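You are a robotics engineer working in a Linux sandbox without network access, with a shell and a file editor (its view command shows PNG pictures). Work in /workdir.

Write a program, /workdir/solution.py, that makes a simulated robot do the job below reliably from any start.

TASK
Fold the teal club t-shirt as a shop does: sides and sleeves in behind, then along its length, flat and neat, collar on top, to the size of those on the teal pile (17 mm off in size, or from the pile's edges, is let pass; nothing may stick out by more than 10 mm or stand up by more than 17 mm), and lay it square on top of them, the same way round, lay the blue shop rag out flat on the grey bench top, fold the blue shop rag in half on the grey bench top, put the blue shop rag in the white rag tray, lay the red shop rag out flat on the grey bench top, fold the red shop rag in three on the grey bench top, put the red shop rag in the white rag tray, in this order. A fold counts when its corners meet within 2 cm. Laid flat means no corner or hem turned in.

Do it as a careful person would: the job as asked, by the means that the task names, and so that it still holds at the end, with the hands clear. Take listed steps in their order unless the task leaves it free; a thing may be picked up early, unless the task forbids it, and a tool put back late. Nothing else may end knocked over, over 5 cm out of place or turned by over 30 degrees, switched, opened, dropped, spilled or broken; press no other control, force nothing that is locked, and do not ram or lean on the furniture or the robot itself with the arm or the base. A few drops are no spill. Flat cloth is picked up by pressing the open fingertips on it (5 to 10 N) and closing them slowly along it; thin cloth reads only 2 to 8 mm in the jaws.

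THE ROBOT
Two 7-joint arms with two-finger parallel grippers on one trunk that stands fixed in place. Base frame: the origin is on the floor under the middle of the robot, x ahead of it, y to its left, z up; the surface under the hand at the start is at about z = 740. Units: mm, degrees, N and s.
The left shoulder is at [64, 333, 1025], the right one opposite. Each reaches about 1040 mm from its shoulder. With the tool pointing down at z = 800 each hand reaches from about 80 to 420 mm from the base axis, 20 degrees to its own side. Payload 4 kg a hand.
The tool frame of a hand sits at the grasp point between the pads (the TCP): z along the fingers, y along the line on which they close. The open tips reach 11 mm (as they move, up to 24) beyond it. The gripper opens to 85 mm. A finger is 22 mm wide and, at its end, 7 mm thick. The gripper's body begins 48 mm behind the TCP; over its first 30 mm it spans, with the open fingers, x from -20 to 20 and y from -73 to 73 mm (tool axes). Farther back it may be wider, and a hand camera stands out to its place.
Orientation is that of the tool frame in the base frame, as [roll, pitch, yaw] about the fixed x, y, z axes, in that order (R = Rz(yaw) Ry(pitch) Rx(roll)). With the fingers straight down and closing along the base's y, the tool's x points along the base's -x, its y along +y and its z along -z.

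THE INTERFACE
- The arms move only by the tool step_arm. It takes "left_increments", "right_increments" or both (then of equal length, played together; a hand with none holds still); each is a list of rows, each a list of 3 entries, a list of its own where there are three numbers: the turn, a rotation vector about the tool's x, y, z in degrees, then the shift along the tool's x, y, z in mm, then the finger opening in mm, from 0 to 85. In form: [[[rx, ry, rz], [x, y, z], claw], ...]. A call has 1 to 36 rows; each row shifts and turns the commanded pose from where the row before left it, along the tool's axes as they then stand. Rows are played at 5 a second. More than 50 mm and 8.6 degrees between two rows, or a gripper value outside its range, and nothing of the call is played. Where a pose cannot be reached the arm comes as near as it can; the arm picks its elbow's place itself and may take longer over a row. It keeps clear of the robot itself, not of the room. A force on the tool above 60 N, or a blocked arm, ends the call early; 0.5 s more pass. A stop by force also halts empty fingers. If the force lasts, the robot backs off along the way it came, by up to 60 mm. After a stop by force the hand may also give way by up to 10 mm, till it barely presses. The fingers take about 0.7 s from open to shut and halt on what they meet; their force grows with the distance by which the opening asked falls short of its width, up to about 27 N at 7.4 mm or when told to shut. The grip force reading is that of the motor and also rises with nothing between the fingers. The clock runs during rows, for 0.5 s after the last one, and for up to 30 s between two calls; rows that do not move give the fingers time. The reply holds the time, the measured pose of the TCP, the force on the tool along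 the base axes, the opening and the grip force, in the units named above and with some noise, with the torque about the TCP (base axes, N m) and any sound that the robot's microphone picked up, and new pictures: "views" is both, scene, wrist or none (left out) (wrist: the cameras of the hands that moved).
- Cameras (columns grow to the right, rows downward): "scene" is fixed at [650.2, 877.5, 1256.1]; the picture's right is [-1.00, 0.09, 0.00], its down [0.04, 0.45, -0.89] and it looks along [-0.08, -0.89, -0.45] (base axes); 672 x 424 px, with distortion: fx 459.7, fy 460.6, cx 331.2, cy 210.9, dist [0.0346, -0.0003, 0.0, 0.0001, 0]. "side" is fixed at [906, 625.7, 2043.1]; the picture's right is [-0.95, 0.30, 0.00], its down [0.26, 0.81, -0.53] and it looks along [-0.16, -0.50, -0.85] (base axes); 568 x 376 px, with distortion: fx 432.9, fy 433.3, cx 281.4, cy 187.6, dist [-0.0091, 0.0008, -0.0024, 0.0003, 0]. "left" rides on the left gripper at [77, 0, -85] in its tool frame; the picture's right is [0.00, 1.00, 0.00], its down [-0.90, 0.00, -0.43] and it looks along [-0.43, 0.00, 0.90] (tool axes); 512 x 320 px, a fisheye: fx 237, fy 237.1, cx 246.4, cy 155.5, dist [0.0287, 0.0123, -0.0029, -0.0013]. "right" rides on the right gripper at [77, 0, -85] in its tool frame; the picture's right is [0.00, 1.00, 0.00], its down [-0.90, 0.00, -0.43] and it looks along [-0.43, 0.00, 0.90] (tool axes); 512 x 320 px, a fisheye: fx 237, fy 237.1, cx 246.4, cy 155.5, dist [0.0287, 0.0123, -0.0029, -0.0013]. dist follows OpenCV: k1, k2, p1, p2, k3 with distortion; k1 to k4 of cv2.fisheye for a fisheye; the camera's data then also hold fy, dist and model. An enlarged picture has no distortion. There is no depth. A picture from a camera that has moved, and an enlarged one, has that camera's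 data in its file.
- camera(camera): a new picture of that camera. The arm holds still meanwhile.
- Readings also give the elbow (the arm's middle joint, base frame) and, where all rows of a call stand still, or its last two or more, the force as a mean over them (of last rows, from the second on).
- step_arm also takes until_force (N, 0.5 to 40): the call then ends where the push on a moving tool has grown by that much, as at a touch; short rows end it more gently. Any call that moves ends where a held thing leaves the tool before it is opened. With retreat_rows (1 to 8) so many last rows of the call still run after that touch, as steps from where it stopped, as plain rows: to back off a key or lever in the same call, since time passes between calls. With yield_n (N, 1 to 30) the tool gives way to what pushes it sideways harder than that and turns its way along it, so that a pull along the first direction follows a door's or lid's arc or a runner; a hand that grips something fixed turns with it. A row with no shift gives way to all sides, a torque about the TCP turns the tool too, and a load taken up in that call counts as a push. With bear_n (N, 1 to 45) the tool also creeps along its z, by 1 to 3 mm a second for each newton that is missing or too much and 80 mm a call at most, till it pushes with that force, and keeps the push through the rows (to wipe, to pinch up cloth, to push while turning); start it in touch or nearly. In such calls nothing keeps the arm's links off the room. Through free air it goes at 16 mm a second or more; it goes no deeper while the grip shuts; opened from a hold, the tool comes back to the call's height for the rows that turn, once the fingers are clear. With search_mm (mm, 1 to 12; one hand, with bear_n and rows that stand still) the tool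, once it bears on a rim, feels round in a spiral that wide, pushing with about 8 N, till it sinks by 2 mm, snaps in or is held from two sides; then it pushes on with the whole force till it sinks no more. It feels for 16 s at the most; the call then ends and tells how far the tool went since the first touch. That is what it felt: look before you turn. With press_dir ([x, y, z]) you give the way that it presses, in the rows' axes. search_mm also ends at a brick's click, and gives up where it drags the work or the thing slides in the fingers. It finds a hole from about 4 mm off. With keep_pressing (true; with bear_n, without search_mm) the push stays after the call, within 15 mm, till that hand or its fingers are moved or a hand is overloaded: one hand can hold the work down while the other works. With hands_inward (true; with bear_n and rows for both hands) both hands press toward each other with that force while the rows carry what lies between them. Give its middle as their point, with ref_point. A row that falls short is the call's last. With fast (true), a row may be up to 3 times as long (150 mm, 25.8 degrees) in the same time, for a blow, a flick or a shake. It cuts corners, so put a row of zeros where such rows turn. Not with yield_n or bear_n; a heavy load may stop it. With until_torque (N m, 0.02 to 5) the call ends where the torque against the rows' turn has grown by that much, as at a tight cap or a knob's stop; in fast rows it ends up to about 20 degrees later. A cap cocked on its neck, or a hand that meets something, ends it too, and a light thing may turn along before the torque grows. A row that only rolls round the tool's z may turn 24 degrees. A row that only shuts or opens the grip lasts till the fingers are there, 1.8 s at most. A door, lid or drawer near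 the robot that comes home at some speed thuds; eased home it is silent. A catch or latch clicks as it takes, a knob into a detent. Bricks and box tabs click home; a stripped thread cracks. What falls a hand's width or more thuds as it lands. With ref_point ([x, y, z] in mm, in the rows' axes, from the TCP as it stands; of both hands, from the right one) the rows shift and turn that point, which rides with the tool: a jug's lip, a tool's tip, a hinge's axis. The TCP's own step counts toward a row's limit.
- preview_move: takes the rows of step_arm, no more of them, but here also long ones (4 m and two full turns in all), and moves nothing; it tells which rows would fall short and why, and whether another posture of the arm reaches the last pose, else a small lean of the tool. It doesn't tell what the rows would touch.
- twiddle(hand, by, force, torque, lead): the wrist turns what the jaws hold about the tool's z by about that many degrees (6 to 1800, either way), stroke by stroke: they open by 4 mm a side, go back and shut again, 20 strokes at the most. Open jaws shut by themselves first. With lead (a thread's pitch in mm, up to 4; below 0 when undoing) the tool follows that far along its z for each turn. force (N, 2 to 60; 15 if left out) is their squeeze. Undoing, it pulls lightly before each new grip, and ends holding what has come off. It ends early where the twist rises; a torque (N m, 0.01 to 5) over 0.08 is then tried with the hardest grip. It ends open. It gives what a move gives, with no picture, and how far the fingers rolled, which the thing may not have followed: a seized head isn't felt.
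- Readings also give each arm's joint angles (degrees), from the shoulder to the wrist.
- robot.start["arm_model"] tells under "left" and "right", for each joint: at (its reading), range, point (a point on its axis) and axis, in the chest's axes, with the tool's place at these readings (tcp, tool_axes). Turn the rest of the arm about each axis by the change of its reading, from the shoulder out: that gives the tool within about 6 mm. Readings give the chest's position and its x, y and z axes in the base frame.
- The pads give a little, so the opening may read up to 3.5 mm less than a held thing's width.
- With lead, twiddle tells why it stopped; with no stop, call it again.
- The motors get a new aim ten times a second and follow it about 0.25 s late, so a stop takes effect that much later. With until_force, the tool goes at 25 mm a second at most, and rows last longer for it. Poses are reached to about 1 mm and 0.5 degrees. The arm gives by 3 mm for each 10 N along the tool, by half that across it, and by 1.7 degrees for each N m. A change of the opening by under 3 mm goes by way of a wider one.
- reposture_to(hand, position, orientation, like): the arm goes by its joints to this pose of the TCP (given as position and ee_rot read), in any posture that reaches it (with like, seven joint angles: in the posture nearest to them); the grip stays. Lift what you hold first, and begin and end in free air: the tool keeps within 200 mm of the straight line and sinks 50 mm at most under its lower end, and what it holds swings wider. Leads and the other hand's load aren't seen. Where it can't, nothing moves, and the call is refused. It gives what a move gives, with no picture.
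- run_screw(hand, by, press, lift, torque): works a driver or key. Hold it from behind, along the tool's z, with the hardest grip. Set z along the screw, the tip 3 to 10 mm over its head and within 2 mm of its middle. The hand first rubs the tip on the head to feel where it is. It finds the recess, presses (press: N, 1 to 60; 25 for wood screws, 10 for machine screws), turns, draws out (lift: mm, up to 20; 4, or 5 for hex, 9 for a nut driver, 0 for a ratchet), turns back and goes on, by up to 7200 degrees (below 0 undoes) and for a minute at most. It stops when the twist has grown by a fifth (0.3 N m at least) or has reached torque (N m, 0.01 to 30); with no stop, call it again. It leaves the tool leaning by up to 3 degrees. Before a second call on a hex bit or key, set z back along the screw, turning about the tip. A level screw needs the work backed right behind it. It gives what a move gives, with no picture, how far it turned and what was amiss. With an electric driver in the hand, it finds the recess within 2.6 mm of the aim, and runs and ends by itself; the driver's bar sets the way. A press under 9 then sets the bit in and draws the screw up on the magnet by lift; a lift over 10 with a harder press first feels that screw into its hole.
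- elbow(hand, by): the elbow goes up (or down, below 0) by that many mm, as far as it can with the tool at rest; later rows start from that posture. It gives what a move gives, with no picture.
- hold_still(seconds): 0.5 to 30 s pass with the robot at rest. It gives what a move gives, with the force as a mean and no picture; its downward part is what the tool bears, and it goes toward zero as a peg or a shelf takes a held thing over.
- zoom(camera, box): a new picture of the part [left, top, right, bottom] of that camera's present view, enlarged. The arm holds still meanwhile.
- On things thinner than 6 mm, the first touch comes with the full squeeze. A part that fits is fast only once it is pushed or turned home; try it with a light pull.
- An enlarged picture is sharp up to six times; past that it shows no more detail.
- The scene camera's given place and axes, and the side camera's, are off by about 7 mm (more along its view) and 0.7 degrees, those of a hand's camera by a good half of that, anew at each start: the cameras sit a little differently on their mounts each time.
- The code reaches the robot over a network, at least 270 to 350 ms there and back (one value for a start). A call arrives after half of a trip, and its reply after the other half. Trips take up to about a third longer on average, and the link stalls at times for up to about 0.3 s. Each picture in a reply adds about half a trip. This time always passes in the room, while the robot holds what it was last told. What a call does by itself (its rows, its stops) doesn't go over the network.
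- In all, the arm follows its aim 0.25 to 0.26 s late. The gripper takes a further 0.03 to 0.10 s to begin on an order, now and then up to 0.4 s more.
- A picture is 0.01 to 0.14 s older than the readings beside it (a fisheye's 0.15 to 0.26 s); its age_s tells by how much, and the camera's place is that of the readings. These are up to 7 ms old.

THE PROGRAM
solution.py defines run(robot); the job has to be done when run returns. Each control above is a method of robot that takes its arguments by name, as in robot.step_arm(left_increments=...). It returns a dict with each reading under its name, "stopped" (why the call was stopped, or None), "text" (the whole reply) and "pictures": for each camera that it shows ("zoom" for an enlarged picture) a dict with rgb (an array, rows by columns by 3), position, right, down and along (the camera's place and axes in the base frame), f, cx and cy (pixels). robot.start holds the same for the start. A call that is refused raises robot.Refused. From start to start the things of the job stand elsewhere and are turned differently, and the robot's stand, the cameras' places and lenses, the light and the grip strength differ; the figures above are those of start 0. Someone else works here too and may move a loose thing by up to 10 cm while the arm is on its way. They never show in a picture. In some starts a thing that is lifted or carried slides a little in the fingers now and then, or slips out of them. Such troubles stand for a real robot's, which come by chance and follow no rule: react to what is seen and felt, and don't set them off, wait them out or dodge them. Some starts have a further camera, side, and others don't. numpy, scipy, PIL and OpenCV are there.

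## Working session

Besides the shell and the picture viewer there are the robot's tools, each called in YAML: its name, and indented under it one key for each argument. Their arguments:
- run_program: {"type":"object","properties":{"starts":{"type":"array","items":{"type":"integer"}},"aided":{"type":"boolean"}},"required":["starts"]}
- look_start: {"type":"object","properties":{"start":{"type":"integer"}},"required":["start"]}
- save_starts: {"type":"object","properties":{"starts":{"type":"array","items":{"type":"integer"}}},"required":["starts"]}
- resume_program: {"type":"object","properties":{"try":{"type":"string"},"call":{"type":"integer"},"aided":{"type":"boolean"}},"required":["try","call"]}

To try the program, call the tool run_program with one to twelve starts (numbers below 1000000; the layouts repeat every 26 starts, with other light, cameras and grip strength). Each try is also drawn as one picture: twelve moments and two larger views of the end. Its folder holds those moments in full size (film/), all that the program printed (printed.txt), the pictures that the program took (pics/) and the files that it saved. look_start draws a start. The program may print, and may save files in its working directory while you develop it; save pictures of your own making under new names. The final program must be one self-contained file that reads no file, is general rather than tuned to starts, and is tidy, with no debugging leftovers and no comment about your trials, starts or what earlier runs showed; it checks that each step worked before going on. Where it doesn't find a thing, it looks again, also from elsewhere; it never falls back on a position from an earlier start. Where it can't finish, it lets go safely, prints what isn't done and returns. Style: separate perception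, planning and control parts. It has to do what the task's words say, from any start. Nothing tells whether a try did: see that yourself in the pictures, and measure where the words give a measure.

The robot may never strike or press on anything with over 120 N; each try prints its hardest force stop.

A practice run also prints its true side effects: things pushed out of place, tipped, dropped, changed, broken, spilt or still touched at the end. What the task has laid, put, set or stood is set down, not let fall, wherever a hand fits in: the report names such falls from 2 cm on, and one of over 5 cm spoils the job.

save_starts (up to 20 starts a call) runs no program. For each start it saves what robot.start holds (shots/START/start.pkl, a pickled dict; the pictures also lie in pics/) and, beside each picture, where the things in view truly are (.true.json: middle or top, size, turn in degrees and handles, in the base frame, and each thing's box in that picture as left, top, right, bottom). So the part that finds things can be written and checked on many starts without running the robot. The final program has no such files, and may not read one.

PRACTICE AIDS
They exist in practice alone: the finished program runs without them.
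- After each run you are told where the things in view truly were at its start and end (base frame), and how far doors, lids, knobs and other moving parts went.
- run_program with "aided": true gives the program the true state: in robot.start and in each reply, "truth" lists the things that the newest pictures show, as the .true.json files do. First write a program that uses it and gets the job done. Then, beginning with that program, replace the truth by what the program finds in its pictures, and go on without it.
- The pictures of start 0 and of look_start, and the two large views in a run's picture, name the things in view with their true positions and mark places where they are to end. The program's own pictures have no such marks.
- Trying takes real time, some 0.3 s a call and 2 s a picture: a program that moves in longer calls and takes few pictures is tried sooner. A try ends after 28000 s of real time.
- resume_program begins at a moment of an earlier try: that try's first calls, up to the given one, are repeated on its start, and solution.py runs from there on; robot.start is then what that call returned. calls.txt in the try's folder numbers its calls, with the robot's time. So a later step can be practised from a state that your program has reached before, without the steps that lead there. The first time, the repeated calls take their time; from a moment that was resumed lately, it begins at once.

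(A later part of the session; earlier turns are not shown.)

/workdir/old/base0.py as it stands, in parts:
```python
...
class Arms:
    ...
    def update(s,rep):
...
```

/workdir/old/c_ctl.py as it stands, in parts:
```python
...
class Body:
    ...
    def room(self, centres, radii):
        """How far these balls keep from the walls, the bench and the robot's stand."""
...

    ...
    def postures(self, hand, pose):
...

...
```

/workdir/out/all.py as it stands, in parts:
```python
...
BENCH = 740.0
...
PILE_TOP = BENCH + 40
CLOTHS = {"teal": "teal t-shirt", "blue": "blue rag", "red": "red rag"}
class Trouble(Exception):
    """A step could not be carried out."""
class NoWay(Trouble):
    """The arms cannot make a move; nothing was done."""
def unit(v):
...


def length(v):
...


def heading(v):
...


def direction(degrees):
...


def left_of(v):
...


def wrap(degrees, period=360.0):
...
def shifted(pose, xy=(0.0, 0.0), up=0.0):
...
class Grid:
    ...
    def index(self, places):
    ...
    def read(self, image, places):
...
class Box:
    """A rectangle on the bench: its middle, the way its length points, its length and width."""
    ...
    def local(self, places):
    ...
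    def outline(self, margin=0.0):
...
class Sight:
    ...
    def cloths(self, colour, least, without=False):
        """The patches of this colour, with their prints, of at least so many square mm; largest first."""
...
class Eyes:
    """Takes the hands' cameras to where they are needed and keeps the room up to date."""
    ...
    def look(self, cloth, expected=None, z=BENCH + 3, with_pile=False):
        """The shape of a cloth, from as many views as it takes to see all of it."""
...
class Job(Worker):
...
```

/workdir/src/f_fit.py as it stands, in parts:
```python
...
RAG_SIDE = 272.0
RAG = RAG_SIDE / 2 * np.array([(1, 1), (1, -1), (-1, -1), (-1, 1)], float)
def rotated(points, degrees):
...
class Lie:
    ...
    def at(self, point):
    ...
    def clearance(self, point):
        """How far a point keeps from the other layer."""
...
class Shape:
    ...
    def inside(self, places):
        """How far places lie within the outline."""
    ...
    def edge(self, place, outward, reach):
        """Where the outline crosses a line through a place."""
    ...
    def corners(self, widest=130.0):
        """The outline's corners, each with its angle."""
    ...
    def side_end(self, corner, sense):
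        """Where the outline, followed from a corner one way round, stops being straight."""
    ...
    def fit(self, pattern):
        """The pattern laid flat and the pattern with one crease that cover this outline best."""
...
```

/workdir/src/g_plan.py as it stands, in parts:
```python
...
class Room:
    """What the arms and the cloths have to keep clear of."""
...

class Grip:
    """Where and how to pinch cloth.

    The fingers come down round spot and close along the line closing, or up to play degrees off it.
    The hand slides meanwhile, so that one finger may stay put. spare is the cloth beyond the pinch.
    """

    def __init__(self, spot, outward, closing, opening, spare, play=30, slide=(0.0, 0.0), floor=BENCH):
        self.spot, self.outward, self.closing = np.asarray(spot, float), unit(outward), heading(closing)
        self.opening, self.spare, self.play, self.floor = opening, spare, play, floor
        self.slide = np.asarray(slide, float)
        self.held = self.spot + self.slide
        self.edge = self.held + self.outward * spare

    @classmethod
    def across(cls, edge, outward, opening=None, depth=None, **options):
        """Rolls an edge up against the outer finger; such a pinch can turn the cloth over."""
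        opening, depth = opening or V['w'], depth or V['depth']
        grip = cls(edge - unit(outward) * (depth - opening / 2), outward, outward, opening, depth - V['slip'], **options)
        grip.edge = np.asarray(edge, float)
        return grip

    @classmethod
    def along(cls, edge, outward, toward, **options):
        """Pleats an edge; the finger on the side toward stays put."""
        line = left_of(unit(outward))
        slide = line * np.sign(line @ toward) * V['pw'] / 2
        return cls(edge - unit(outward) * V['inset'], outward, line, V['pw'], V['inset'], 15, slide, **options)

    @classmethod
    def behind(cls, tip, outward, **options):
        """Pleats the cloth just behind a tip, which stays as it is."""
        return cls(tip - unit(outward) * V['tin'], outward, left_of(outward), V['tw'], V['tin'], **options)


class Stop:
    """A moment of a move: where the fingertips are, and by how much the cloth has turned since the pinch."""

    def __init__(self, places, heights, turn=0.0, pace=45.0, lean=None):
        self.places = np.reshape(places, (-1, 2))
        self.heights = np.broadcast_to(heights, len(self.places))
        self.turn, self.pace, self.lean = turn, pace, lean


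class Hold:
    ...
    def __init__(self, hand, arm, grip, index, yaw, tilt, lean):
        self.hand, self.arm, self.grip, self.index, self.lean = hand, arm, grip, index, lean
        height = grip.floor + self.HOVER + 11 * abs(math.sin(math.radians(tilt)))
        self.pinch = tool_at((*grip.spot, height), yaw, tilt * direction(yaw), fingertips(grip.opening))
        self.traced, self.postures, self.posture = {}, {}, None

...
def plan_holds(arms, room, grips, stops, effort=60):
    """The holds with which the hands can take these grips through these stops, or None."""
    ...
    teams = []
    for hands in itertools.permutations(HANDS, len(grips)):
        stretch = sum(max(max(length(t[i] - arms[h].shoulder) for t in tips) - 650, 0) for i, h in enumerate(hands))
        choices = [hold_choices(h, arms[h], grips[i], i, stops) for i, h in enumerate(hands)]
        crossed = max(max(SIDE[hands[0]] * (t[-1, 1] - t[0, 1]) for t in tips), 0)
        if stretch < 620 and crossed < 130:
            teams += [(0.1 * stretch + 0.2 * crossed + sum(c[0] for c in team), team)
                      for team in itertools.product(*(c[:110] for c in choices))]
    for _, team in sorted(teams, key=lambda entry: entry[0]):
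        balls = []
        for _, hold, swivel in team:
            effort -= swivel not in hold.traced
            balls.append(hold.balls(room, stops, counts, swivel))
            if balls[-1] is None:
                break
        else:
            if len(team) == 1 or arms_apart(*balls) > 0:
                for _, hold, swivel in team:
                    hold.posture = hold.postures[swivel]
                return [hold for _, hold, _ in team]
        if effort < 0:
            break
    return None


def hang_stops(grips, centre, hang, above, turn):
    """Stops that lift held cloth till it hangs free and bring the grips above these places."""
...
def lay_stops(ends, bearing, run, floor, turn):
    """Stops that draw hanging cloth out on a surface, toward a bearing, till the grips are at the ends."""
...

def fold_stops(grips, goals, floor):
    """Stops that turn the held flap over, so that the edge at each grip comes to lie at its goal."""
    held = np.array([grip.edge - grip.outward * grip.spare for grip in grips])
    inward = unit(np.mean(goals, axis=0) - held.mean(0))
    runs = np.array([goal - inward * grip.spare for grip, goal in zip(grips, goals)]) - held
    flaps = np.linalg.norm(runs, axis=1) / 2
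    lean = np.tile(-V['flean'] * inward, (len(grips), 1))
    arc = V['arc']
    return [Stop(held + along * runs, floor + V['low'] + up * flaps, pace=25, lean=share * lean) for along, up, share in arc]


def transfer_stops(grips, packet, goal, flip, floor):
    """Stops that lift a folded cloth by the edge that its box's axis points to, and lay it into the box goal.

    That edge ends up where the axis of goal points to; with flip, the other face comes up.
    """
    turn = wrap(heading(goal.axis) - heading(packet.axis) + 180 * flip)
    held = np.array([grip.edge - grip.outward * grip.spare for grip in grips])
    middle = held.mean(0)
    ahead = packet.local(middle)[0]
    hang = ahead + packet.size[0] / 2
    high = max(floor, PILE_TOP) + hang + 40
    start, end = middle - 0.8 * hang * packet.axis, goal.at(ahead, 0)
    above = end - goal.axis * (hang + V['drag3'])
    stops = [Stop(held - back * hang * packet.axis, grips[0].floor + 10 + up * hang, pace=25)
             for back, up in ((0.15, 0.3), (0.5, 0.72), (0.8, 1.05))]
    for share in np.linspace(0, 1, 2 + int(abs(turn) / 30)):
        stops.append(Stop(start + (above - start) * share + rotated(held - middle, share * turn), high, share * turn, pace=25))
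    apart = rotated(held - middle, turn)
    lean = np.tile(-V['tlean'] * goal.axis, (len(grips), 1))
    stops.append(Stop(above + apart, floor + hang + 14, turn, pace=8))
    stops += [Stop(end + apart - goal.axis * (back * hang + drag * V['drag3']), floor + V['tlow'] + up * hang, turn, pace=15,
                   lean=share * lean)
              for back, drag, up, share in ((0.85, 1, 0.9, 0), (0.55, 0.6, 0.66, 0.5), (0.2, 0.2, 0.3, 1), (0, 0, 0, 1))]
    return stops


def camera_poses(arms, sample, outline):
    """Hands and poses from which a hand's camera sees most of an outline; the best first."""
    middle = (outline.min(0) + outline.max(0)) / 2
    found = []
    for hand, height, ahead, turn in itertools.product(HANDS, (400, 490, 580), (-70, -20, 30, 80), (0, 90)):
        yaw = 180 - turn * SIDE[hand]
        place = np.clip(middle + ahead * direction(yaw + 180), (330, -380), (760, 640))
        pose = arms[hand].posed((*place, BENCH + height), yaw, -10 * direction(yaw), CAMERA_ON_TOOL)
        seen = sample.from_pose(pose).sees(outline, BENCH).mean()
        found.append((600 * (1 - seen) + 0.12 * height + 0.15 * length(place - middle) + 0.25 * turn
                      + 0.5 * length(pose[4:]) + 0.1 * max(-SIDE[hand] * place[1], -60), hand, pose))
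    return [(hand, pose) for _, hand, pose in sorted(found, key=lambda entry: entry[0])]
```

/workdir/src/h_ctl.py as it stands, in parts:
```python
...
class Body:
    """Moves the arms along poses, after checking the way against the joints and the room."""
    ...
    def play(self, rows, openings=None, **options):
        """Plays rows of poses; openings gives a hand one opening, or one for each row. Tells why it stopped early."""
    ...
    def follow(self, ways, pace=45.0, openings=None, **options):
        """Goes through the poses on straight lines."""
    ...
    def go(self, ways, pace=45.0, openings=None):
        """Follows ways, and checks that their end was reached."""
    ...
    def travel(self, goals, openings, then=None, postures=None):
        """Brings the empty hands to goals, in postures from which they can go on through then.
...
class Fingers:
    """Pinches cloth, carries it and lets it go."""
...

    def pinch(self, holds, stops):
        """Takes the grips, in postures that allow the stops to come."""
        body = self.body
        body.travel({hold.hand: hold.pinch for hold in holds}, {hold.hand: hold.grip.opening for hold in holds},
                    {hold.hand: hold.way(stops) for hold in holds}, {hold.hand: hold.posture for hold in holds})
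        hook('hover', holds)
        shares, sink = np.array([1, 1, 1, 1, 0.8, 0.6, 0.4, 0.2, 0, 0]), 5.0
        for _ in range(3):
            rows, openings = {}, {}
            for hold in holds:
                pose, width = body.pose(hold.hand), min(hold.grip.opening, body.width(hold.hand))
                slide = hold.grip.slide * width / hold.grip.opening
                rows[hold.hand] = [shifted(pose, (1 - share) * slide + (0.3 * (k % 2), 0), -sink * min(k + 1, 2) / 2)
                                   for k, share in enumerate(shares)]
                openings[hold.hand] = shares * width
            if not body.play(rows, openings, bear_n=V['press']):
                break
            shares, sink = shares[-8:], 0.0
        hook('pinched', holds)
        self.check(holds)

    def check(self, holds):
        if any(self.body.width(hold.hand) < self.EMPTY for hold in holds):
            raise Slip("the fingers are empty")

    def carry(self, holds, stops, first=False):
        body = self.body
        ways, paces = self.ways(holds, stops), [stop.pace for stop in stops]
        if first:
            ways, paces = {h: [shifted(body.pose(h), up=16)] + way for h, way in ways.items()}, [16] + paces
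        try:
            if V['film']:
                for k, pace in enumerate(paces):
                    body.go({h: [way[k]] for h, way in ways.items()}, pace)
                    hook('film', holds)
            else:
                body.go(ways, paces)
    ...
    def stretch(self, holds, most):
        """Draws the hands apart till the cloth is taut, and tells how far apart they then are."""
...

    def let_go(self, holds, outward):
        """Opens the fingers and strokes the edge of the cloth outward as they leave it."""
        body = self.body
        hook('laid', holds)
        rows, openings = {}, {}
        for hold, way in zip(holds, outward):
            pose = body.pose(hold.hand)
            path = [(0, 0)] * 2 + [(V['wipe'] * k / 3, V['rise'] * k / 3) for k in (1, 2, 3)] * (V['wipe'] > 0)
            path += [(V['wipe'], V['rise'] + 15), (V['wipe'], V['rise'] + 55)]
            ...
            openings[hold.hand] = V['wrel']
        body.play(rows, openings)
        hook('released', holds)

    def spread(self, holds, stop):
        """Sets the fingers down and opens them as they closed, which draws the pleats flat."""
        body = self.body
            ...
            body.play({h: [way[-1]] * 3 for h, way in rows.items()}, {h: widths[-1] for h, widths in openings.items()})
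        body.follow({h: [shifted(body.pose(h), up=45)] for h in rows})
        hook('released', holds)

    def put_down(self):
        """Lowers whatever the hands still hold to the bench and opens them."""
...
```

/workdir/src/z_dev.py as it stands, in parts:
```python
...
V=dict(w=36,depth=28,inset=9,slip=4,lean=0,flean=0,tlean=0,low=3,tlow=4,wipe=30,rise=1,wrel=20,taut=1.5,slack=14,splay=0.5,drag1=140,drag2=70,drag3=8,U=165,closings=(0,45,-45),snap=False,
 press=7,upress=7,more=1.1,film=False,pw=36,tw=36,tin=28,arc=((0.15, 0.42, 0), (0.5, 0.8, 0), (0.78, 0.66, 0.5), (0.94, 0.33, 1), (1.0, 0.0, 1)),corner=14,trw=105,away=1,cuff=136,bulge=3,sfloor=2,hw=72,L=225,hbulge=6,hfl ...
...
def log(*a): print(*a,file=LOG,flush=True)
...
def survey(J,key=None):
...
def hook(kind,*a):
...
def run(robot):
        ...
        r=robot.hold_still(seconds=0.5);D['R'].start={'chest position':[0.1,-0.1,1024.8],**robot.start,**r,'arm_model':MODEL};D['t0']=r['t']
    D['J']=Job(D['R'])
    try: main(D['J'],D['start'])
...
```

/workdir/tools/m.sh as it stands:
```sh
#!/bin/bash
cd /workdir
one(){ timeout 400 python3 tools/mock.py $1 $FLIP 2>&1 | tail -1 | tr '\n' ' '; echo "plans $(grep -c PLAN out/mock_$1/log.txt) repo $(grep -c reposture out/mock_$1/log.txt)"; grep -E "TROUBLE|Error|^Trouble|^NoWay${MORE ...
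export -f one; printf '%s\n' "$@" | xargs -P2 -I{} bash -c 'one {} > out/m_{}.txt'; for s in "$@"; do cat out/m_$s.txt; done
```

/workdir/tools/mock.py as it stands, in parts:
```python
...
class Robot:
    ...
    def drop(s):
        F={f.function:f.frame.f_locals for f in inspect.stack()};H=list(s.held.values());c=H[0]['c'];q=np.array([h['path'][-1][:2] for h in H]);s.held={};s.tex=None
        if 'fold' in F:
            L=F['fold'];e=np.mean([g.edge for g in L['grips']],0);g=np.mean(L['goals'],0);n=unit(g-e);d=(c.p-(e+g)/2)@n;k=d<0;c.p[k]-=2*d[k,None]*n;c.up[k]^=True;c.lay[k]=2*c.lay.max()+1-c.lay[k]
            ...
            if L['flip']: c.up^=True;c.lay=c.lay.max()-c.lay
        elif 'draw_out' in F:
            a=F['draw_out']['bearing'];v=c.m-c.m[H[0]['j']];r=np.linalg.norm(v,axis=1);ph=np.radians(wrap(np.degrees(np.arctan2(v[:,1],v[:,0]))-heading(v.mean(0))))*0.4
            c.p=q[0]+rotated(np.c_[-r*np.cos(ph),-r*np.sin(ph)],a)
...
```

View /workdir/out/m.png

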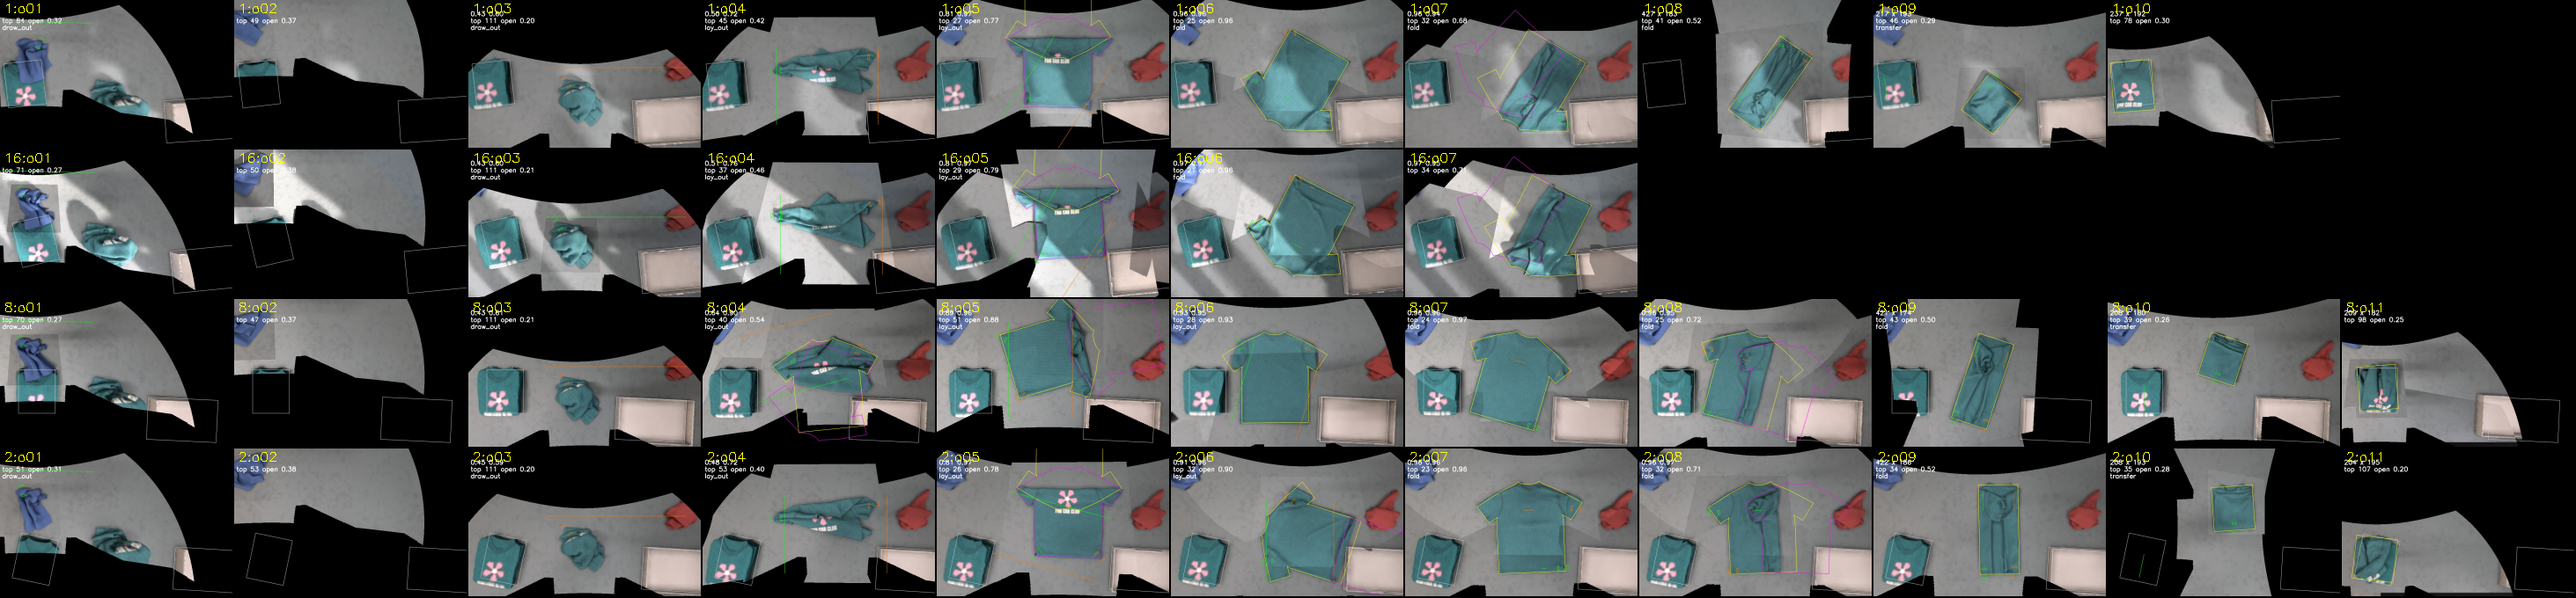

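```bash
cd /workdir; mkdir -p old/src018; cp src/*.py old/src018/
python3 - <<'EOF'
import re
p='src/g_plan.py';s=open(p).read()
a=s.index('class Grip:');b=s.index('class Stop:')
s=s[:a]+'''class Grip:
    """Where and how to pinch cloth.

    The fingers come down round spot and close along the line closing, or up to play degrees off it.
    The hand slides meanwhile, so that one finger may stay put. spare is the cloth beyond the pinch.
    A pleat is let go by spreading it out again, any other pinch by stroking it over.
    """

    def __init__(self, spot, outward, closing, opening, spare, pleat=False, play=30, slide=(0.0, 0.0), floor=BENCH):
        self.spot, self.outward, self.closing = np.asarray(spot, float), unit(outward), heading(closing)
        self.opening, self.spare, self.pleat, self.play, self.floor = opening, spare, pleat, play, floor
        self.slide = np.asarray(slide, float)
        self.held = self.spot + self.slide
        self.edge = self.held + self.outward * spare

    @classmethod
    def across(cls, edge, outward, opening=36.0, depth=28.0, **options):
        """Rolls an edge up against the outer finger; such a pinch can turn the cloth over."""
        grip = cls(edge - unit(outward) * (depth - opening / 2), outward, outward, opening, depth - 4, **options)
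        grip.edge = np.asarray(edge, float)
        return grip

    @classmethod
    def along(cls, edge, outward, toward):
        """Pleats an edge; the finger on the side toward stays put."""
        line = left_of(unit(outward))
        slide = line * np.sign(line @ toward) * V['pw'] / 2
        return cls(edge - unit(outward) * V['inset'], outward, line, V['pw'], V['inset'], True, 15, slide)

    @classmethod
    def behind(cls, tip, outward, **options):
        """Pleats the cloth just behind a tip, which stays as it is."""
        return cls(tip - unit(outward) * V['tin'], outward, left_of(outward), V['tw'], V['tin'], True, **options)

    @classmethod
    def ridge(cls, spot, outward, slide):
        """Raises a ridge that is to become a fold; outward is the way that it is to be taken from."""
        return cls(spot, outward, outward, V['rw'], V['rw'] / 2, play=10, slide=-slide * V['rw'] / 2 * unit(outward))


'''+s[b:]
a=s.index('def fold_stops');b=s.index('def camera_poses')
s=s[:a]+'''def fold_stops(grips, goals, floor):
    """Stops that turn the held flap over, so that the edge at each grip comes to lie at its goal."""
    held = np.array([grip.edge - grip.outward * grip.spare for grip in grips])
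    inward = unit(np.mean(goals, axis=0) - held.mean(0))
    runs = np.array([goal - inward * grip.spare for grip, goal in zip(grips, goals)]) - held
    flaps = np.linalg.norm(runs, axis=1) / 2
    lean = np.tile(-V['flean'] * inward, (len(grips), 1))
    return [Stop(held + along * runs, floor + V['low'] + up * flaps, pace=25, lean=share * lean)
            for along, up, share in V['arc']]


def halving_stops(grips, way, hang):
    """Stops that lift a ridge till both halves of the cloth hang from it, and lay them down, one on the other."""
    held = np.array([grip.held for grip in grips])
    lean = np.tile(-V['rlean'] * way, (len(grips), 1))
    return [Stop(held, BENCH + 0.6 * hang, pace=25), Stop(held, BENCH + hang + 20, pace=25),
            Stop(held + 0.3 * hang * way, BENCH + 0.92 * hang, pace=15),
            Stop(held + (0.8 * hang + 0.7 * V['rdrag']) * way, BENCH + 0.35 * hang, pace=15, lean=lean),
            Stop(held + (hang + V['rdrag']) * way, BENCH + V['rlow'], pace=15, lean=lean)]


def transfer_stops(grips, packet, goal, flip, floor):
    """Stops that lift a folded cloth by the edge that its box's axis points to, and lay it into the box goal.

    That edge ends up where the axis of goal points to; with flip, the other face comes up.
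    """
    turn = wrap(heading(goal.axis) - heading(packet.axis) + 180 * flip)
    held = np.array([grip.edge - grip.outward * grip.spare for grip in grips])
    middle = held.mean(0)
    ahead = packet.local(middle)[0]
    hang = ahead + packet.size[0] / 2
    high = max(floor, PILE_TOP) + hang + 40
    start, end = middle - 0.8 * hang * packet.axis, goal.at(ahead + goal.size[0] / 2 - packet.size[0] / 2, 0)
    above = end - goal.axis * (hang + V['drag3'])
    stops = [Stop(held - back * hang * packet.axis, grips[0].floor + 10 + up * hang, pace=25)
             for back, up in ((0.15, 0.3), (0.5, 0.72), (0.8, 1.05))]
    for share in np.linspace(0, 1, 2 + int(abs(turn) / 30)):
        stops.append(Stop(start + (above - start) * share + rotated(held - middle, share * turn), high, share * turn, pace=25))
    apart = rotated(held - middle, turn)
    lean = np.tile(-V['tlean'] * goal.axis, (len(grips), 1))
    stops.append(Stop(above + apart, floor + hang + 14, turn, pace=8, lean=V['early'] * lean))
    stops += [Stop(end + apart - goal.axis * (back * hang + drag * V['drag3']), floor + V['tlow'] + up * hang, turn, pace=15,
                   lean=max(share, V['early']) * lean)
              for back, drag, up, share in ((0.85, 1, 0.9, 0), (0.55, 0.6, 0.66, 0.5), (0.2, 0.2, 0.3, 1), (0, 0, 0, 1))]
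    return stops


'''+s[b:]
s=s.replace('''                    hold.posture = hold.postures[swivel]
''','''                    hold.posture, hold.cost = hold.postures[swivel], cost
''').replace("    for _, team in sorted(teams, key=lambda entry: entry[0]):","    for cost, team in sorted(teams, key=lambda entry: entry[0]):").replace("self.traced, self.postures, self.posture = {}, {}, None","self.traced, self.postures, self.posture, self.cost = {}, {}, None, 0.0")
open(p,'w').write(s)

p='src/h_ctl.py';s=open(p).read()
a=s.index('    def pinch(self');b=s.index('    def check(self')
s=s[:a]+'''    def pinch(self, holds, stops):
        """Takes the grips, in postures that allow the stops to come; a hand that gets nothing tries again, wider."""
        body = self.body
        body.travel({hold.hand: hold.pinch for hold in holds}, {hold.hand: hold.grip.opening for hold in holds},
                    {hold.hand: hold.way(stops) for hold in holds}, {hold.hand: hold.posture for hold in holds})
        hook('hover', holds)
        self.shut(holds)
        for wider in (8, 14):
            empty = [hold for hold in holds if body.width(hold.hand) < self.EMPTY]
            if empty:
                hook('again', [hold.hand for hold in empty])
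                again = {hold.hand: shifted(hold.pinch, -hold.grip.outward * hold.grip.pleat * wider / 2) for hold in empty}
                body.follow({h: [shifted(body.pose(h), up=20)] for h in again})
                body.go({h: [shifted(pose, up=up) for up in (12, 12, 12, 0)] for h, pose in again.items()},
                        openings={hold.hand: hold.grip.opening + wider for hold in empty})
                self.shut(empty)
        hook('pinched', holds)
        self.check(holds)

    def shut(self, holds):
        """Presses the open fingertips on the cloth and closes them along it."""
        body = self.body
        shares, sink = np.array([1, 1, 1, 1, *np.linspace(1, 0, V['n'] + 1)[1:], 0]), 5.0
        for _ in range(3):
            rows, openings = {}, {}
            for hold in holds:
                pose, width = body.pose(hold.hand), body.width(hold.hand)
                slide = hold.grip.slide * width / hold.grip.opening
                rows[hold.hand] = [shifted(pose, (1 - share) * slide + (0.3 * (k % 2), 0), -sink * min(k + 1, 2) / 2)
                                   for k, share in enumerate(shares)]
                openings[hold.hand] = shares * max(width, 0) * (width > 8)
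            if not body.play(rows, openings, bear_n=V['press']):
                break
            shares, sink = shares[2:], 0.0

'''+s[b:]
s=s.replace('''    def let_go(self, holds, outward):
        """Opens the fingers and strokes the edge of the cloth outward as they leave it."""
        body = self.body
        hook('laid', holds)
''','''    def let_go(self, holds, stop, outward):
        hook('laid', holds)
        if holds[0].grip.pleat:
            self.spread(holds, stop)
        else:
            self.stroke(holds, outward)
        hook('released', holds)

    def stroke(self, holds, outward):
        """Opens the fingers and strokes the edge of the cloth outward as they leave it."""
        body = self.body
''').replace('''        body.play(rows, openings)
        hook('released', holds)
''','''        body.play(rows, openings)
''').replace('''        body = self.body
        hook('laid', holds)
        shares = np.array([0, 0, 0,''','''        body = self.body
        shares = np.array([0, 0, 0,''').replace('''        body.follow({h: [shifted(body.pose(h), up=45)] for h in rows})
        hook('released', holds)
''','''        body.follow({h: [shifted(body.pose(h), up=45)] for h in rows})
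''')
open(p,'w').write(s)
EOF
cat > src/j_moves.py <<'EOF'


# ======================================================================================
# The job
# ======================================================================================

def outline_points(polygon, step=40.0):
    """Points along a polygon's sides."""
    return np.concatenate([np.linspace(a, b, 1 + int(length(b - a) / step), endpoint=False)
                           for a, b in zip(polygon, np.roll(polygon, -1, 0))])


def cover_points(polygon):
    """Points along a polygon's sides, and a few within."""
    rim = outline_points(polygon)
    return np.concatenate([rim, (rim[::3] + rim.mean(0)) / 2])


def within_reach(place):
    return np.clip(place, (270, -420), (790, 560))


class Worker:
    """The moves that the job is made of. Each returns the outline in which the cloth should then lie."""

    def __init__(self, robot):
        self.room = Room()
        self.body = Body(robot, self.room)
        self.eyes = Eyes(self.body)
        self.fingers = Fingers(self.body)

    def holds(self, grips, stops):
        return plan_holds(self.body.arms, self.room, grips, stops)

    def move(self, name, choices):
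        """Makes the first of these moves (grips, stops, the way that the edge then faces, a result) that the arms allow."""
        for grips, stops, outward, result in choices:
            holds = self.holds(grips, stops)
            if holds:
                hook('plan', name, grips, holds, stops)
                self.fingers.pinch(holds, stops)
                self.fingers.carry(holds, stops, first=True)
                self.fingers.let_go(holds, stops[-1], [outward] * len(holds))
                return result
        raise NoWay(f"the hands cannot {name}")

    def draw_out(self, cloth, shape, grips, hang, home, bearings):
        """Lifts a cloth by the first of these grips that a hand can take, and lays it down drawn out long."""
        footprint = cover_points(np.array([(0, 30), (0, -30), (-hang / 2, -110), (-hang, -80), (-hang, 80), (-hang / 2, 110)]))

        def bother(places, bearing):
            return 0.3 * np.linalg.norm(places - direction(bearing) * hang / 2 - home, axis=1)

        def choices():
            placings = list(itertools.islice(self.room.placings(cloth, footprint, bearings, bother), 4))
            for grip, (end, bearing) in itertools.product(grips, placings):
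                above = within_reach(end - direction(bearing) * (hang + V['drag1']))
                stops = hang_stops([grip], shape.centre, hang + grip.floor - BENCH, above[None], 0)
                stops += lay_stops(end[None], bearing, length(end - above), BENCH, 0)
                yield [grip], stops, direction(bearing), (end + rotated(footprint, bearing), end)

        return self.move(f"draw the {CLOTHS[cloth]} out", choices())

    def lay_out(self, cloth, shape, grips, span, footprint, home, lead=None, wanted=None, usable=None):
        """Lifts a cloth by two grips, draws it taut and lays it down with the grips ahead.

        The footprint is the cloth as it should lie behind the grips. lead is the way that the
        cloth must go, as it lies now, for the right face to come up; wanted is the best bearing,
        and usable(end, bearing) tells whether the work can go on from there.
        """
        hang, middle = -footprint[:, 0].min(), (footprint.min(0) + footprint.max(0)) / 2
        line = unit(grips[0].edge - grips[1].edge)
        footprint = cover_points(footprint)

        def turn_for(bearing):
            if lead is None:
                return wrap(bearing - heading(left_of(line)), 180)
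            return wrap(bearing - heading(left_of(line) * np.sign(left_of(line) @ lead)))

        def bother(places, bearing):
            behind = places - direction(bearing) * (hang + 20)
            askew = abs(wrap(bearing, 180)) * 0.8 if wanted is None else abs(wrap(bearing - wanted)) * 1.5
            return (0.3 * np.linalg.norm(places + rotated(middle, bearing) - home, axis=1) + askew
                    + 0.6 * np.linalg.norm(behind - within_reach(behind), axis=1)
                    + 0.6 * np.linalg.norm(places - np.clip(places, (300, -300), (680, 330)), axis=1)
                    + 4 * max(abs(turn_for(bearing)) - 100, 0))

        for end, bearing in itertools.islice(self.room.placings(cloth, footprint, range(0, 360, 15), bother), 16):
            turn, way = turn_for(bearing), direction(bearing)
            above = within_reach(end - way * (hang + V['drag2']))
            apart = np.outer((0.5, -0.5), rotated(line, turn))
            first = min(span - 25, length(grips[0].edge - grips[1].edge) + 40)
            rising = hang_stops(grips, shape.centre, hang, above + apart * first, turn)

            def laying(width):
                start = Stop(above + apart * width, rising[-1].heights, turn)
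                return [start] + lay_stops(end + apart * width, bearing, length(end - above), BENCH, turn)

            holds = self.holds(grips, rising + laying(span))
            if holds and (usable is None or usable(end, bearing)):
                hook('plan', 'lay_out', grips, holds, rising + laying(span))
                self.fingers.pinch(holds, rising + laying(span))
                self.fingers.carry(holds, rising, first=True)
                width = self.fingers.stretch(holds, span + 70) - V['slack']
                hook('span', span, width)
                stops = laying(width)
                self.fingers.carry(holds, stops)
                self.fingers.let_go(holds, stops[-1], [unit(way + side) for side in apart])
                return end + rotated(footprint, bearing)
        raise NoWay(f"the hands cannot lay the {CLOTHS[cloth]} out")


def farthest_tips(shape, place, count=4):
    """The outline's tips that lie farthest from a place, well apart from each other."""
    tips = []
    for point in shape.rim[np.argsort(-np.linalg.norm(shape.rim - place, axis=1))]:
        if len(tips) < count and all(length(point - tip) > 70 for tip in tips):
            tips.append(point)
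    return tips
EOF
cat > src/l_rags.py <<'EOF'


def hem_pairs(shape, last_held):
    """Square corners, each with the end of a long straight side that leads away from it; the likeliest hems first."""
    pairs = []
    for corner, angle in shape.corners(112):
        ends = [shape.side_end(corner, sense) for sense in (1, -1)]
        spans = [length(end - corner) for end in ends]
        square = abs(abs(wrap(heading(ends[0] - corner) - heading(ends[1] - corner))) - 90)
        far = 0 if last_held is None else length(corner - last_held)
        for end, span in zip(ends, spans):
            if 150 < span < RAG_SIDE + 15 and square < 22:
                pairs.append((2 * square + abs(angle - 90) - 0.3 * min(span, 220) - 0.3 * min(*spans, 120) - 0.5 * far, corner, end))
    return [pair[1:] for pair in sorted(pairs, key=lambda pair: pair[0])]


def hem_grips(shape, first, second):
    """Pleats at both ends of a straight side."""
    line, middle = unit(second - first), (first + second) / 2
    out = left_of(line) * np.sign(shape.inside(middle - 15 * left_of(line)) - shape.inside(middle + 15 * left_of(line)))
    grips = []
    for end, toward in ((first, line), (second, -line)):
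        square = min(shape.inside(end + 8 * toward - 40 * out), shape.inside(end + 9 * (toward - out))) > 1
        if V['hem'] == 'behind' and square:
            grips.append(Grip.behind(end, out - toward, play=15, slide=0.35 * V['tw'] * toward))
        else:
            grips.append(Grip.along(shape.edge(end + toward * V['c'], out, 20), out, toward))
    return grips


def rag_flaws(shape, lie):
    """For each corner, how far the rag's outline falls short of a flat square's in that quarter."""
    points = outline_points(RAG, 12.0)
    short = -shape.inside(lie.spread(points))
    return np.array([short[(points * corner >= 0).all(1)].max() for corner in RAG])


class RagWork:
    """Lays a rag flat, folds it and puts it in the tray."""

    HOME = np.array([490.0, 20.0])

    def __init__(self, worker, cloth, layers):
        self.worker, self.eyes, self.room = worker, worker.eyes, worker.room
        self.cloth, self.layers, self.name = cloth, layers, CLOTHS[cloth]

    def flatten(self):
        expected = last_held = None
        for _ in range(V['moves']):
            shape = self.eyes.look(self.cloth, expected)
            flat, creased = shape.fit(RAG)
            lie = creased if creased.score > flat.score + 0.03 else flat
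            hook('fit', shape, lie, flat, creased)
            hook('flaws', rag_flaws(shape, flat))
            if flat.score > 0.955 and rag_flaws(shape, flat).max() < V['flaw']:
                return shape
            try:
                expected, last_held = self.open(shape, lie, last_held)
            except Slip as trouble:
                hook('trouble', trouble)
                self.worker.fingers.put_down()
                expected = last_held = None
        raise Trouble(f"the {self.name} does not come to lie flat")

    def open(self, shape, lie, last_held):
        """One move toward having the rag flat."""
        pairs = []
        if lie.score > 0.88 and shape.area > 48000:
            hems = [(lie.at(a), lie.at(b)) for a, b in zip(RAG, np.roll(RAG, 1, 0))
                    if is_free(shape, lie, a) and is_free(shape, lie, b) and lie.over(a) == lie.over(b)]
            pairs += sorted(hems, key=lambda hem: 0.4 * abs(wrap(heading(hem[0] - hem[1]) - 90, 180))
                            + 5 * np.abs(shape.inside(hem)).max())
        if last_held is not None or shape.area > 45000:
            pairs += hem_pairs(shape, last_held)
        for pair in pairs[:3]:
            grips = hem_grips(shape, *pair)
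            try:
                return self.worker.lay_out(self.cloth, shape, grips, length(grips[0].held - grips[1].held),
                                           RAG - (RAG_SIDE / 2 - 15, 0), self.HOME), None
            except NoWay:
                continue
        tips = farthest_tips(shape, shape.centre if last_held is None else last_held)
        return self.worker.draw_out(self.cloth, shape, [Grip.behind(tip, shape.outward(tip, 45)) for tip in tips], 370,
                                    self.HOME + (50, 0), (90, 270, 75, 105, 255, 285, 60, 120, 240, 300))

    def ways_to_fold(self, shape):
        space = self.room.space(self.cloth)
        for hint in V['hints']:
            box = shape.box(hint)
            sides = left_of(box.axis), -left_of(box.axis)
            along = box.size[0] * (0.5 - 1 / self.layers)
            spots = [shape.edge(box.at(along, 0) + side * box.size[1] / 2, side, 25) - V['rin'] * side for side in sides]
            if self.layers == 2:
                grips = [Grip.ridge(spot, box.axis, 0) for spot in spots]
                stops = halving_stops(grips, -box.axis, RAG_SIDE / 2 - grips[0].spare)
            else:
                grips = [Grip.ridge(spot, box.axis, V['zslide']) for spot in spots]
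                run = box.size[0] * 2 / 3 - V['zb'] - (1 - V['zslide']) * grips[0].spare
                stops = fold_stops(grips, [spot - run * box.axis for spot in spots], BENCH + V['zf'])
            if space(stops[-1].places - 30 * box.axis).min() > 5:
                yield grips, stops, -box.axis, -box.axis

    def fold(self, shape):
        """Folds the flat rag; gives its shape and its box, whose axis points to the fold that was held."""
        way = self.worker.move(f"fold the {self.name}", self.ways_to_fold(shape))
        shape = self.eyes.look(self.cloth, z=BENCH + 5)
        box = shape.box(way)
        hook('box', box)
        return shape, box

    def ways_to_tray(self, shape, box):
        tray = self.eyes.tray()
        if self.layers == 3 and V['zside'] < 0:
            box = Box(box.centre, -box.axis, box.size)
        flip = V['flip']
        grips = [Grip.across(shape.edge(box.at(box.size[0] / 2, across), box.axis, 25), box.axis, V['cw'], V['cd'], pleat=V['cpleat'], play=15)
                 for across in (V['cs'], -V['cs'])]
        ways = sorted((left_of(tray.axis), -left_of(tray.axis)), key=lambda way: (way @ box.axis) * (1 if flip else -1))
        for way in ways:
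            goal = Box(tray.centre - V['back'] * way, way, box.size)
            yield grips, transfer_stops(grips, box, goal, flip, BENCH + (4 if self.layers == 2 else 10)), way, goal

    def put_away(self, shape, box):
        goal = self.worker.move(f"put the {self.name} in the tray", self.ways_to_tray(shape, box))
        shape = self.eyes.look(self.cloth, goal.outline(), z=BENCH + (8 if self.layers == 2 else 15))
        hook('box', shape.box(goal.axis))
EOF
cat > src/k_job.py <<'EOF'


def two_ends(shape):
    first = farthest_tips(shape, shape.centre, 1)[0]
    second = farthest_tips(shape, first, 1)[0]
    return farthest_tips(shape, second, 1)[0], second


def tip_grip(shape, tip):
    return Grip.across(tip, shape.outward(tip), 40, 32, play=45)


def is_free(shape, lie, point):
    """Whether a point of the pattern's outline shows where it should, clear of the other layer."""
    return lie.clearance(point) > 12 and abs(shape.inside(lie.at(point))) < 28
EOF
python3 - <<'EOF'
p='/workdir/src/z_dev.py';s=open(p).read()
a=s.index('V=dict(');b=s.index('NAMES=')
s=s[:a]+'''V=dict(n=6,press=7,upress=7,more=1.1,inset=9,pw=40,tw=42,tin=30,c=32,hem='along',lean=0,flean=30,tlean=25,early=1,low=3,tlow=4,wipe=20,rise=1,wrel=20,taut=1.5,slack=14,drag1=140,drag2=70,drag3=8,U=165,snap=False,film=False,
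 arc=((0.15, 0.42, 0), (0.5, 0.8, 0), (0.78, 0.66, 0.5), (0.94, 0.33, 1), (1.0, 0.0, 1)),moves=9,flaw=8,hints=((1,0),(-1,0),(0,1),(0,-1)),rin=13,rw=42,rlean=30,rdrag=25,rlow=4,zb=12,zf=4,zslide=1,zside=1,flip=True,cw=44,cd=34,cs=80,cpleat=False,back=6,
 cuff=136,bulge=3,sfloor=2,hw=72,L=225,hbulge=6,hfloor=8,W=185)
'''+s[b:]
s=s.replace("D['J']=Job(D['R'])","D['J']=Worker(D['R'])")
open(p,'w').write(s)
EOF
cat > exp/e16.py <<'EOF'
def main(J,start):
    J.eyes.survey()
    sh=J.eyes.look('teal')
    J.draw_out('teal',sh,[tip_grip(sh,t) for t in farthest_tips(sh,sh.centre)],400,np.array([900.,30.]),(90,270));J.room.cloths['teal']=J.eyes.look('teal',np.array([[750,-200],[950,200],[750,200.]]))
    FL=[dict(hem='along'),dict(hem='behind'),dict(hem='along',c=45,inset=14),dict(hem='behind',tin=38,slack=6)]
    CB=[dict(),dict(cw=52,cd=42,wipe=30,wrel=30),dict(flip=False,cpleat=True,tlean=0),dict(cs=110,cw=40,cd=26),dict(flip=False,wipe=0,wrel=44,tlean=30),dict(tlean=0,cs=110)]
    Z=[dict(zb=12),dict(zb=24),dict(zb=12,zslide=0)]
    k=[0,1,2,3,5,7,8,9,11,14,15,19].index(start) if start is not None else 0
    base=dict(V)
    for c,n in(('blue',2),('red',3)):
        W=RagWork(J,c,n);V.update(base);V.update(FL[k%4]);V.update(Z[k%3]);log('VAR',c,FL[k%4],Z[k%3],CB[k%6],'side',1-2*(k//6))
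        try:
            try: shape=W.flatten()
            except Trouble as e: log('TROUBLE',e);J.fingers.put_down();shape=J.eyes.look(c)
            shape,box=W.fold(shape);V.update(CB[k%6],zside=1-2*(k//6));W.put_away(shape,box)
        except Trouble as e: log('TROUBLE',e);J.fingers.put_down()
EOF
python3 - <<'EOF'
p='/workdir/tools/mock.py';s=open(p).read()
a=s.index("        if 'fold' in F:");b=s.index("        elif 'draw_out' in F:")
s=s[:a]+'''        name=F['move']['name'] if 'move' in F else '';L=F.get('move');gen=L and getattr(L['choices'],'gi_frame',None);Lc=gen.f_locals if gen else {}
        def over(pt,n):
            d=(c.p-pt)@n;k=d<0;c.p[k]-=2*d[k,None]*n;c.up[k]^=True;c.lay[k]=2*c.lay.max()+1-c.lay[k]
        if name.startswith('fold') and c.c!='teal':
            o=L['outward'];r=np.mean([g.spot for g in L['grips']],0)
            if c.c=='blue': over(r,-o);c.p+=q.mean(0)+20*o-r
            else: over(r,o);over(r+91*o,o)
        elif name.startswith('fold'):
            e=np.mean([g.edge for g in L['grips']],0);g=q.mean(0)+L['outward']*L['grips'][0].spare;over((e+g)/2,unit(g-e))
        elif name.startswith('put'):
            pk=Lc.get('packet') or Lc['box'];fl=Lc.get('flip',True);l=pk.local(c.p)*(1,-1 if fl else 1);c.p=L['result'].centre+rotated(l,heading(L['result'].axis));c.z=790 if c.c=='teal' else 770+len(c.c)*-0.1
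            if fl: c.up^=True;c.lay=c.lay.max()-c.lay
'''+s[b:]
s=s.replace("a=F['draw_out']['bearing'];v=","c.z=742;a=heading(L['outward']);v=")
open(p,'w').write(s)
EOF
tools/b.sh e16; cat src/dev_starts.py | cut -c1-200; time tools/m.sh 0 8 14 15
```

```text
STARTS={(650, 877): 0, (368, 1019): 1, (719, 995): 2, (594, 866): 3, (836, 913): 4, (213, 876): 5, (208, 975): 6, (867, 913): 7, (447, 957): 8, (177, 936): 9, (176, 955): 10, (202, 929): 11, (178, 833
MODEL={'left': {'at': [50.53, 36.9, 9.95, 54.94, -5.95, 88.58, 137.61], 'range': [[-175.0, 175.0], [-126.0, 126.0], [-175.0, 175.0], [2.0, 145.0], [-175.0, 175.0], [-117.0, 117.0], [-175.0, 175.0]], '
Still running in the background as job /tmp/bash_jobs.1000/8747bace9798 (pid 3987).
```

```bash
cd /workdir; cat out/m_{0,8,14,15}.txt; for s in 0 8 14 15; do grep -v '^  #' out/mock_$s/log.txt | cut -c1-150 | tail -12; done; top -bn1 | head -12
```

```text
start 0 sim 680 s, real 307 s plans 23 repo 4
TROUBLE the blue rag does not come to lie flat
TROUBLE the red rag does not come to lie flat
start 8 sim 658 s, real 309 s plans 22 repo 4
TROUBLE the blue rag does not come to lie flat
TROUBLE the red rag does not come to lie flat
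TROUBLE the hands cannot put the red rag in the tray
start 14 sim 350 s, real 19 s plans 11 repo 4
LOOK 23 red t 595.7 area 30162 views 2
FIT flat 0.434 creased 0.694 False
FLAWS [63.2 88.6 47.7 98. ]
PLAN draw the red rag out #182 r [ 539. -153.] [269.  -0.  -0.] -> [540. 200.] [269.   2.   2.]
TROUBLE the red rag does not come to lie flat
LOOK 24 red t 623.9 area 30168 views 2
PLAN fold the red rag #190 l [537. 185.] [98. -0.  0.] -> [491. 179.] [98. 30.  4.] r [572. -69.] [278.   0.  -0.] -> [526. -75.] [278.  30.   4.]
LOOK 25 red t 642.9 area 20061 views 2
BOX [414.7  10.7] -168.1 [ 73.2 315. ]
PLAN put the red rag in the tray #199 r [390. -76.] [102.  -0.   0.] -> [ 336. -512.] [ 91. -25.  -0.] l [369.  83.] [282.   0.  -0.] -> [ 346. -352.]
LOOK 26 red t 678.8 area 21498 views 2
BOX [ 335.7 -434.8] 0.5 [ 74.6 329.9]
FLAWS [ 42.  104.8  86.9  93.2]
PLAN draw the red rag out #177 l [539. 193.] [91. -0.  0.] -> [ 540. -160.] [91.  0.  0.]
LOOK 23 red t 601.0 area 30177 views 2
FIT flat 0.433 creased 0.684 False
FLAWS [41.9 97.6 66.6 91.1]
PLAN draw the red rag out #185 l [540. 193.] [90.  0.  0.] -> [ 540. -160.] [90.  0.  0.]
TROUBLE the red rag does not come to lie flat
LOOK 24 red t 629.4 area 30180 views 2
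PLAN fold the red rag #193 l [572. 110.] [82.  0.  0.] -> [526. 116.] [82. 30. -4.] r [ 536. -146.] [262.  -0.  -0.] -> [ 490. -139.] [262.  30.  -4.]
LOOK 25 red t 652.6 area 19868 views 2
BOX [412.7  29.9] 168.1 [ 71.1 315.8]
TROUBLE the hands cannot put the red rag in the tray
FLAWS [14.6 15.8 26.  39.1]
PLAN lay_out #96 r [599. -11.] [141.  -0.   0.] -> [360.  40.] [135.   0.   0.] l [574. 231.] [231.  -0.  -0.] -> [360. 240.] [225.   0.   0.]
SPAN 200.17359312880717 199.15557823496704
LOOK 12 red t 295.3 area 74266 views 2
FIT flat 0.994 creased 0.989 False
FLAWS [0.9 1.1 1.4 1.1]
PLAN fold the red rag #106 l [515. 263.] [91. -0.  0.] -> [367. 261.] [91. 10.  5.] r [519.  17.] [271.   0.  -0.] -> [371.  15.] [271.  30.   0.]
LOOK 13 red t 316.3 area 25164 views 2
BOX [381.6 138.1] -179.0 [ 91.4 271.1]
PLAN put the red rag in the tray #115 l [425. 249.] [271.   0.  -0.] -> [ 515. -121.] [195.   6. -24.] r [429.  29.] [271.   0.  -0.] -> [ 302. -177.]
LOOK 14 red t 348.6 area 26424 views 2
BOX [ 413.5 -172.3] 105.0 [ 92.1 282.8]
PLAN draw the red rag out #134 l [540. 193.] [89.  0.  0.] -> [ 540. -160.] [89.  0.  0.]
LOOK 18 red t 451.6 area 30183 views 2
FIT flat 0.433 creased 0.685 False
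FLAWS [37.3 96.1 61.6 92.7]
PLAN draw the red rag out #142 l [540. 193.] [90.  0.  0.] -> [ 540. -160.] [90.  0.  0.]
LOOK 19 red t 480.0 area 30159 views 2
FIT flat 0.432 creased 0.677 False
FLAWS [ 69.   77.9  68.4 100.9]
PLAN draw the red rag out #150 l [540. 193.] [90. -0.  0.] -> [ 540. -160.] [90.  0.  0.]
LOOK 20 red t 508.4 area 30143 views 2
FIT flat 0.433 creased 0.685 False
FLAWS [ 48.4 100.1  76.9  88.4]
top - 16:00:13 up  3:03,  0 users,  load average: 1.01, 1.19, 0.77
Tasks: 90 total, 2 running, 88 sleep, 0 d-sleep, 0 stopped, 0 zombie
%Cpu(s): 46.7 us,  2.2 sy,  0.0 ni, 42.2 id,  2.2 wa,  0.0 hi,  0.0 si,  6.7 st 
MiB Mem :   3984.8 total,   3386.6 free,    543.5 used,    278.0 buff/cache     
MiB Swap:      0.0 total,      0.0 free,      0.0 used.   3441.3 avail Mem 

  PID USER      PR  NI    VIRT    RES    SHR S  %CPU  %MEM     TIME+ COMMAND
 4048 agent     20   0  751364 246600  61276 R  94.0   6.0   4:53.73 python3.13
 4192 agent     20   0    8484   5604   3344 R   4.9   0.1   0:00.01 top
    1 root      10 -10   66144  13616  10044 S   0.0   0.3   0:31.87 process_a+
    2 root      20   0       0      0      0 S   0.0   0.0   0:00.00 kthreadd
    3 root      20   0       0      0      0 S   0.0   0.0   0:00.00 pool_work+
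```

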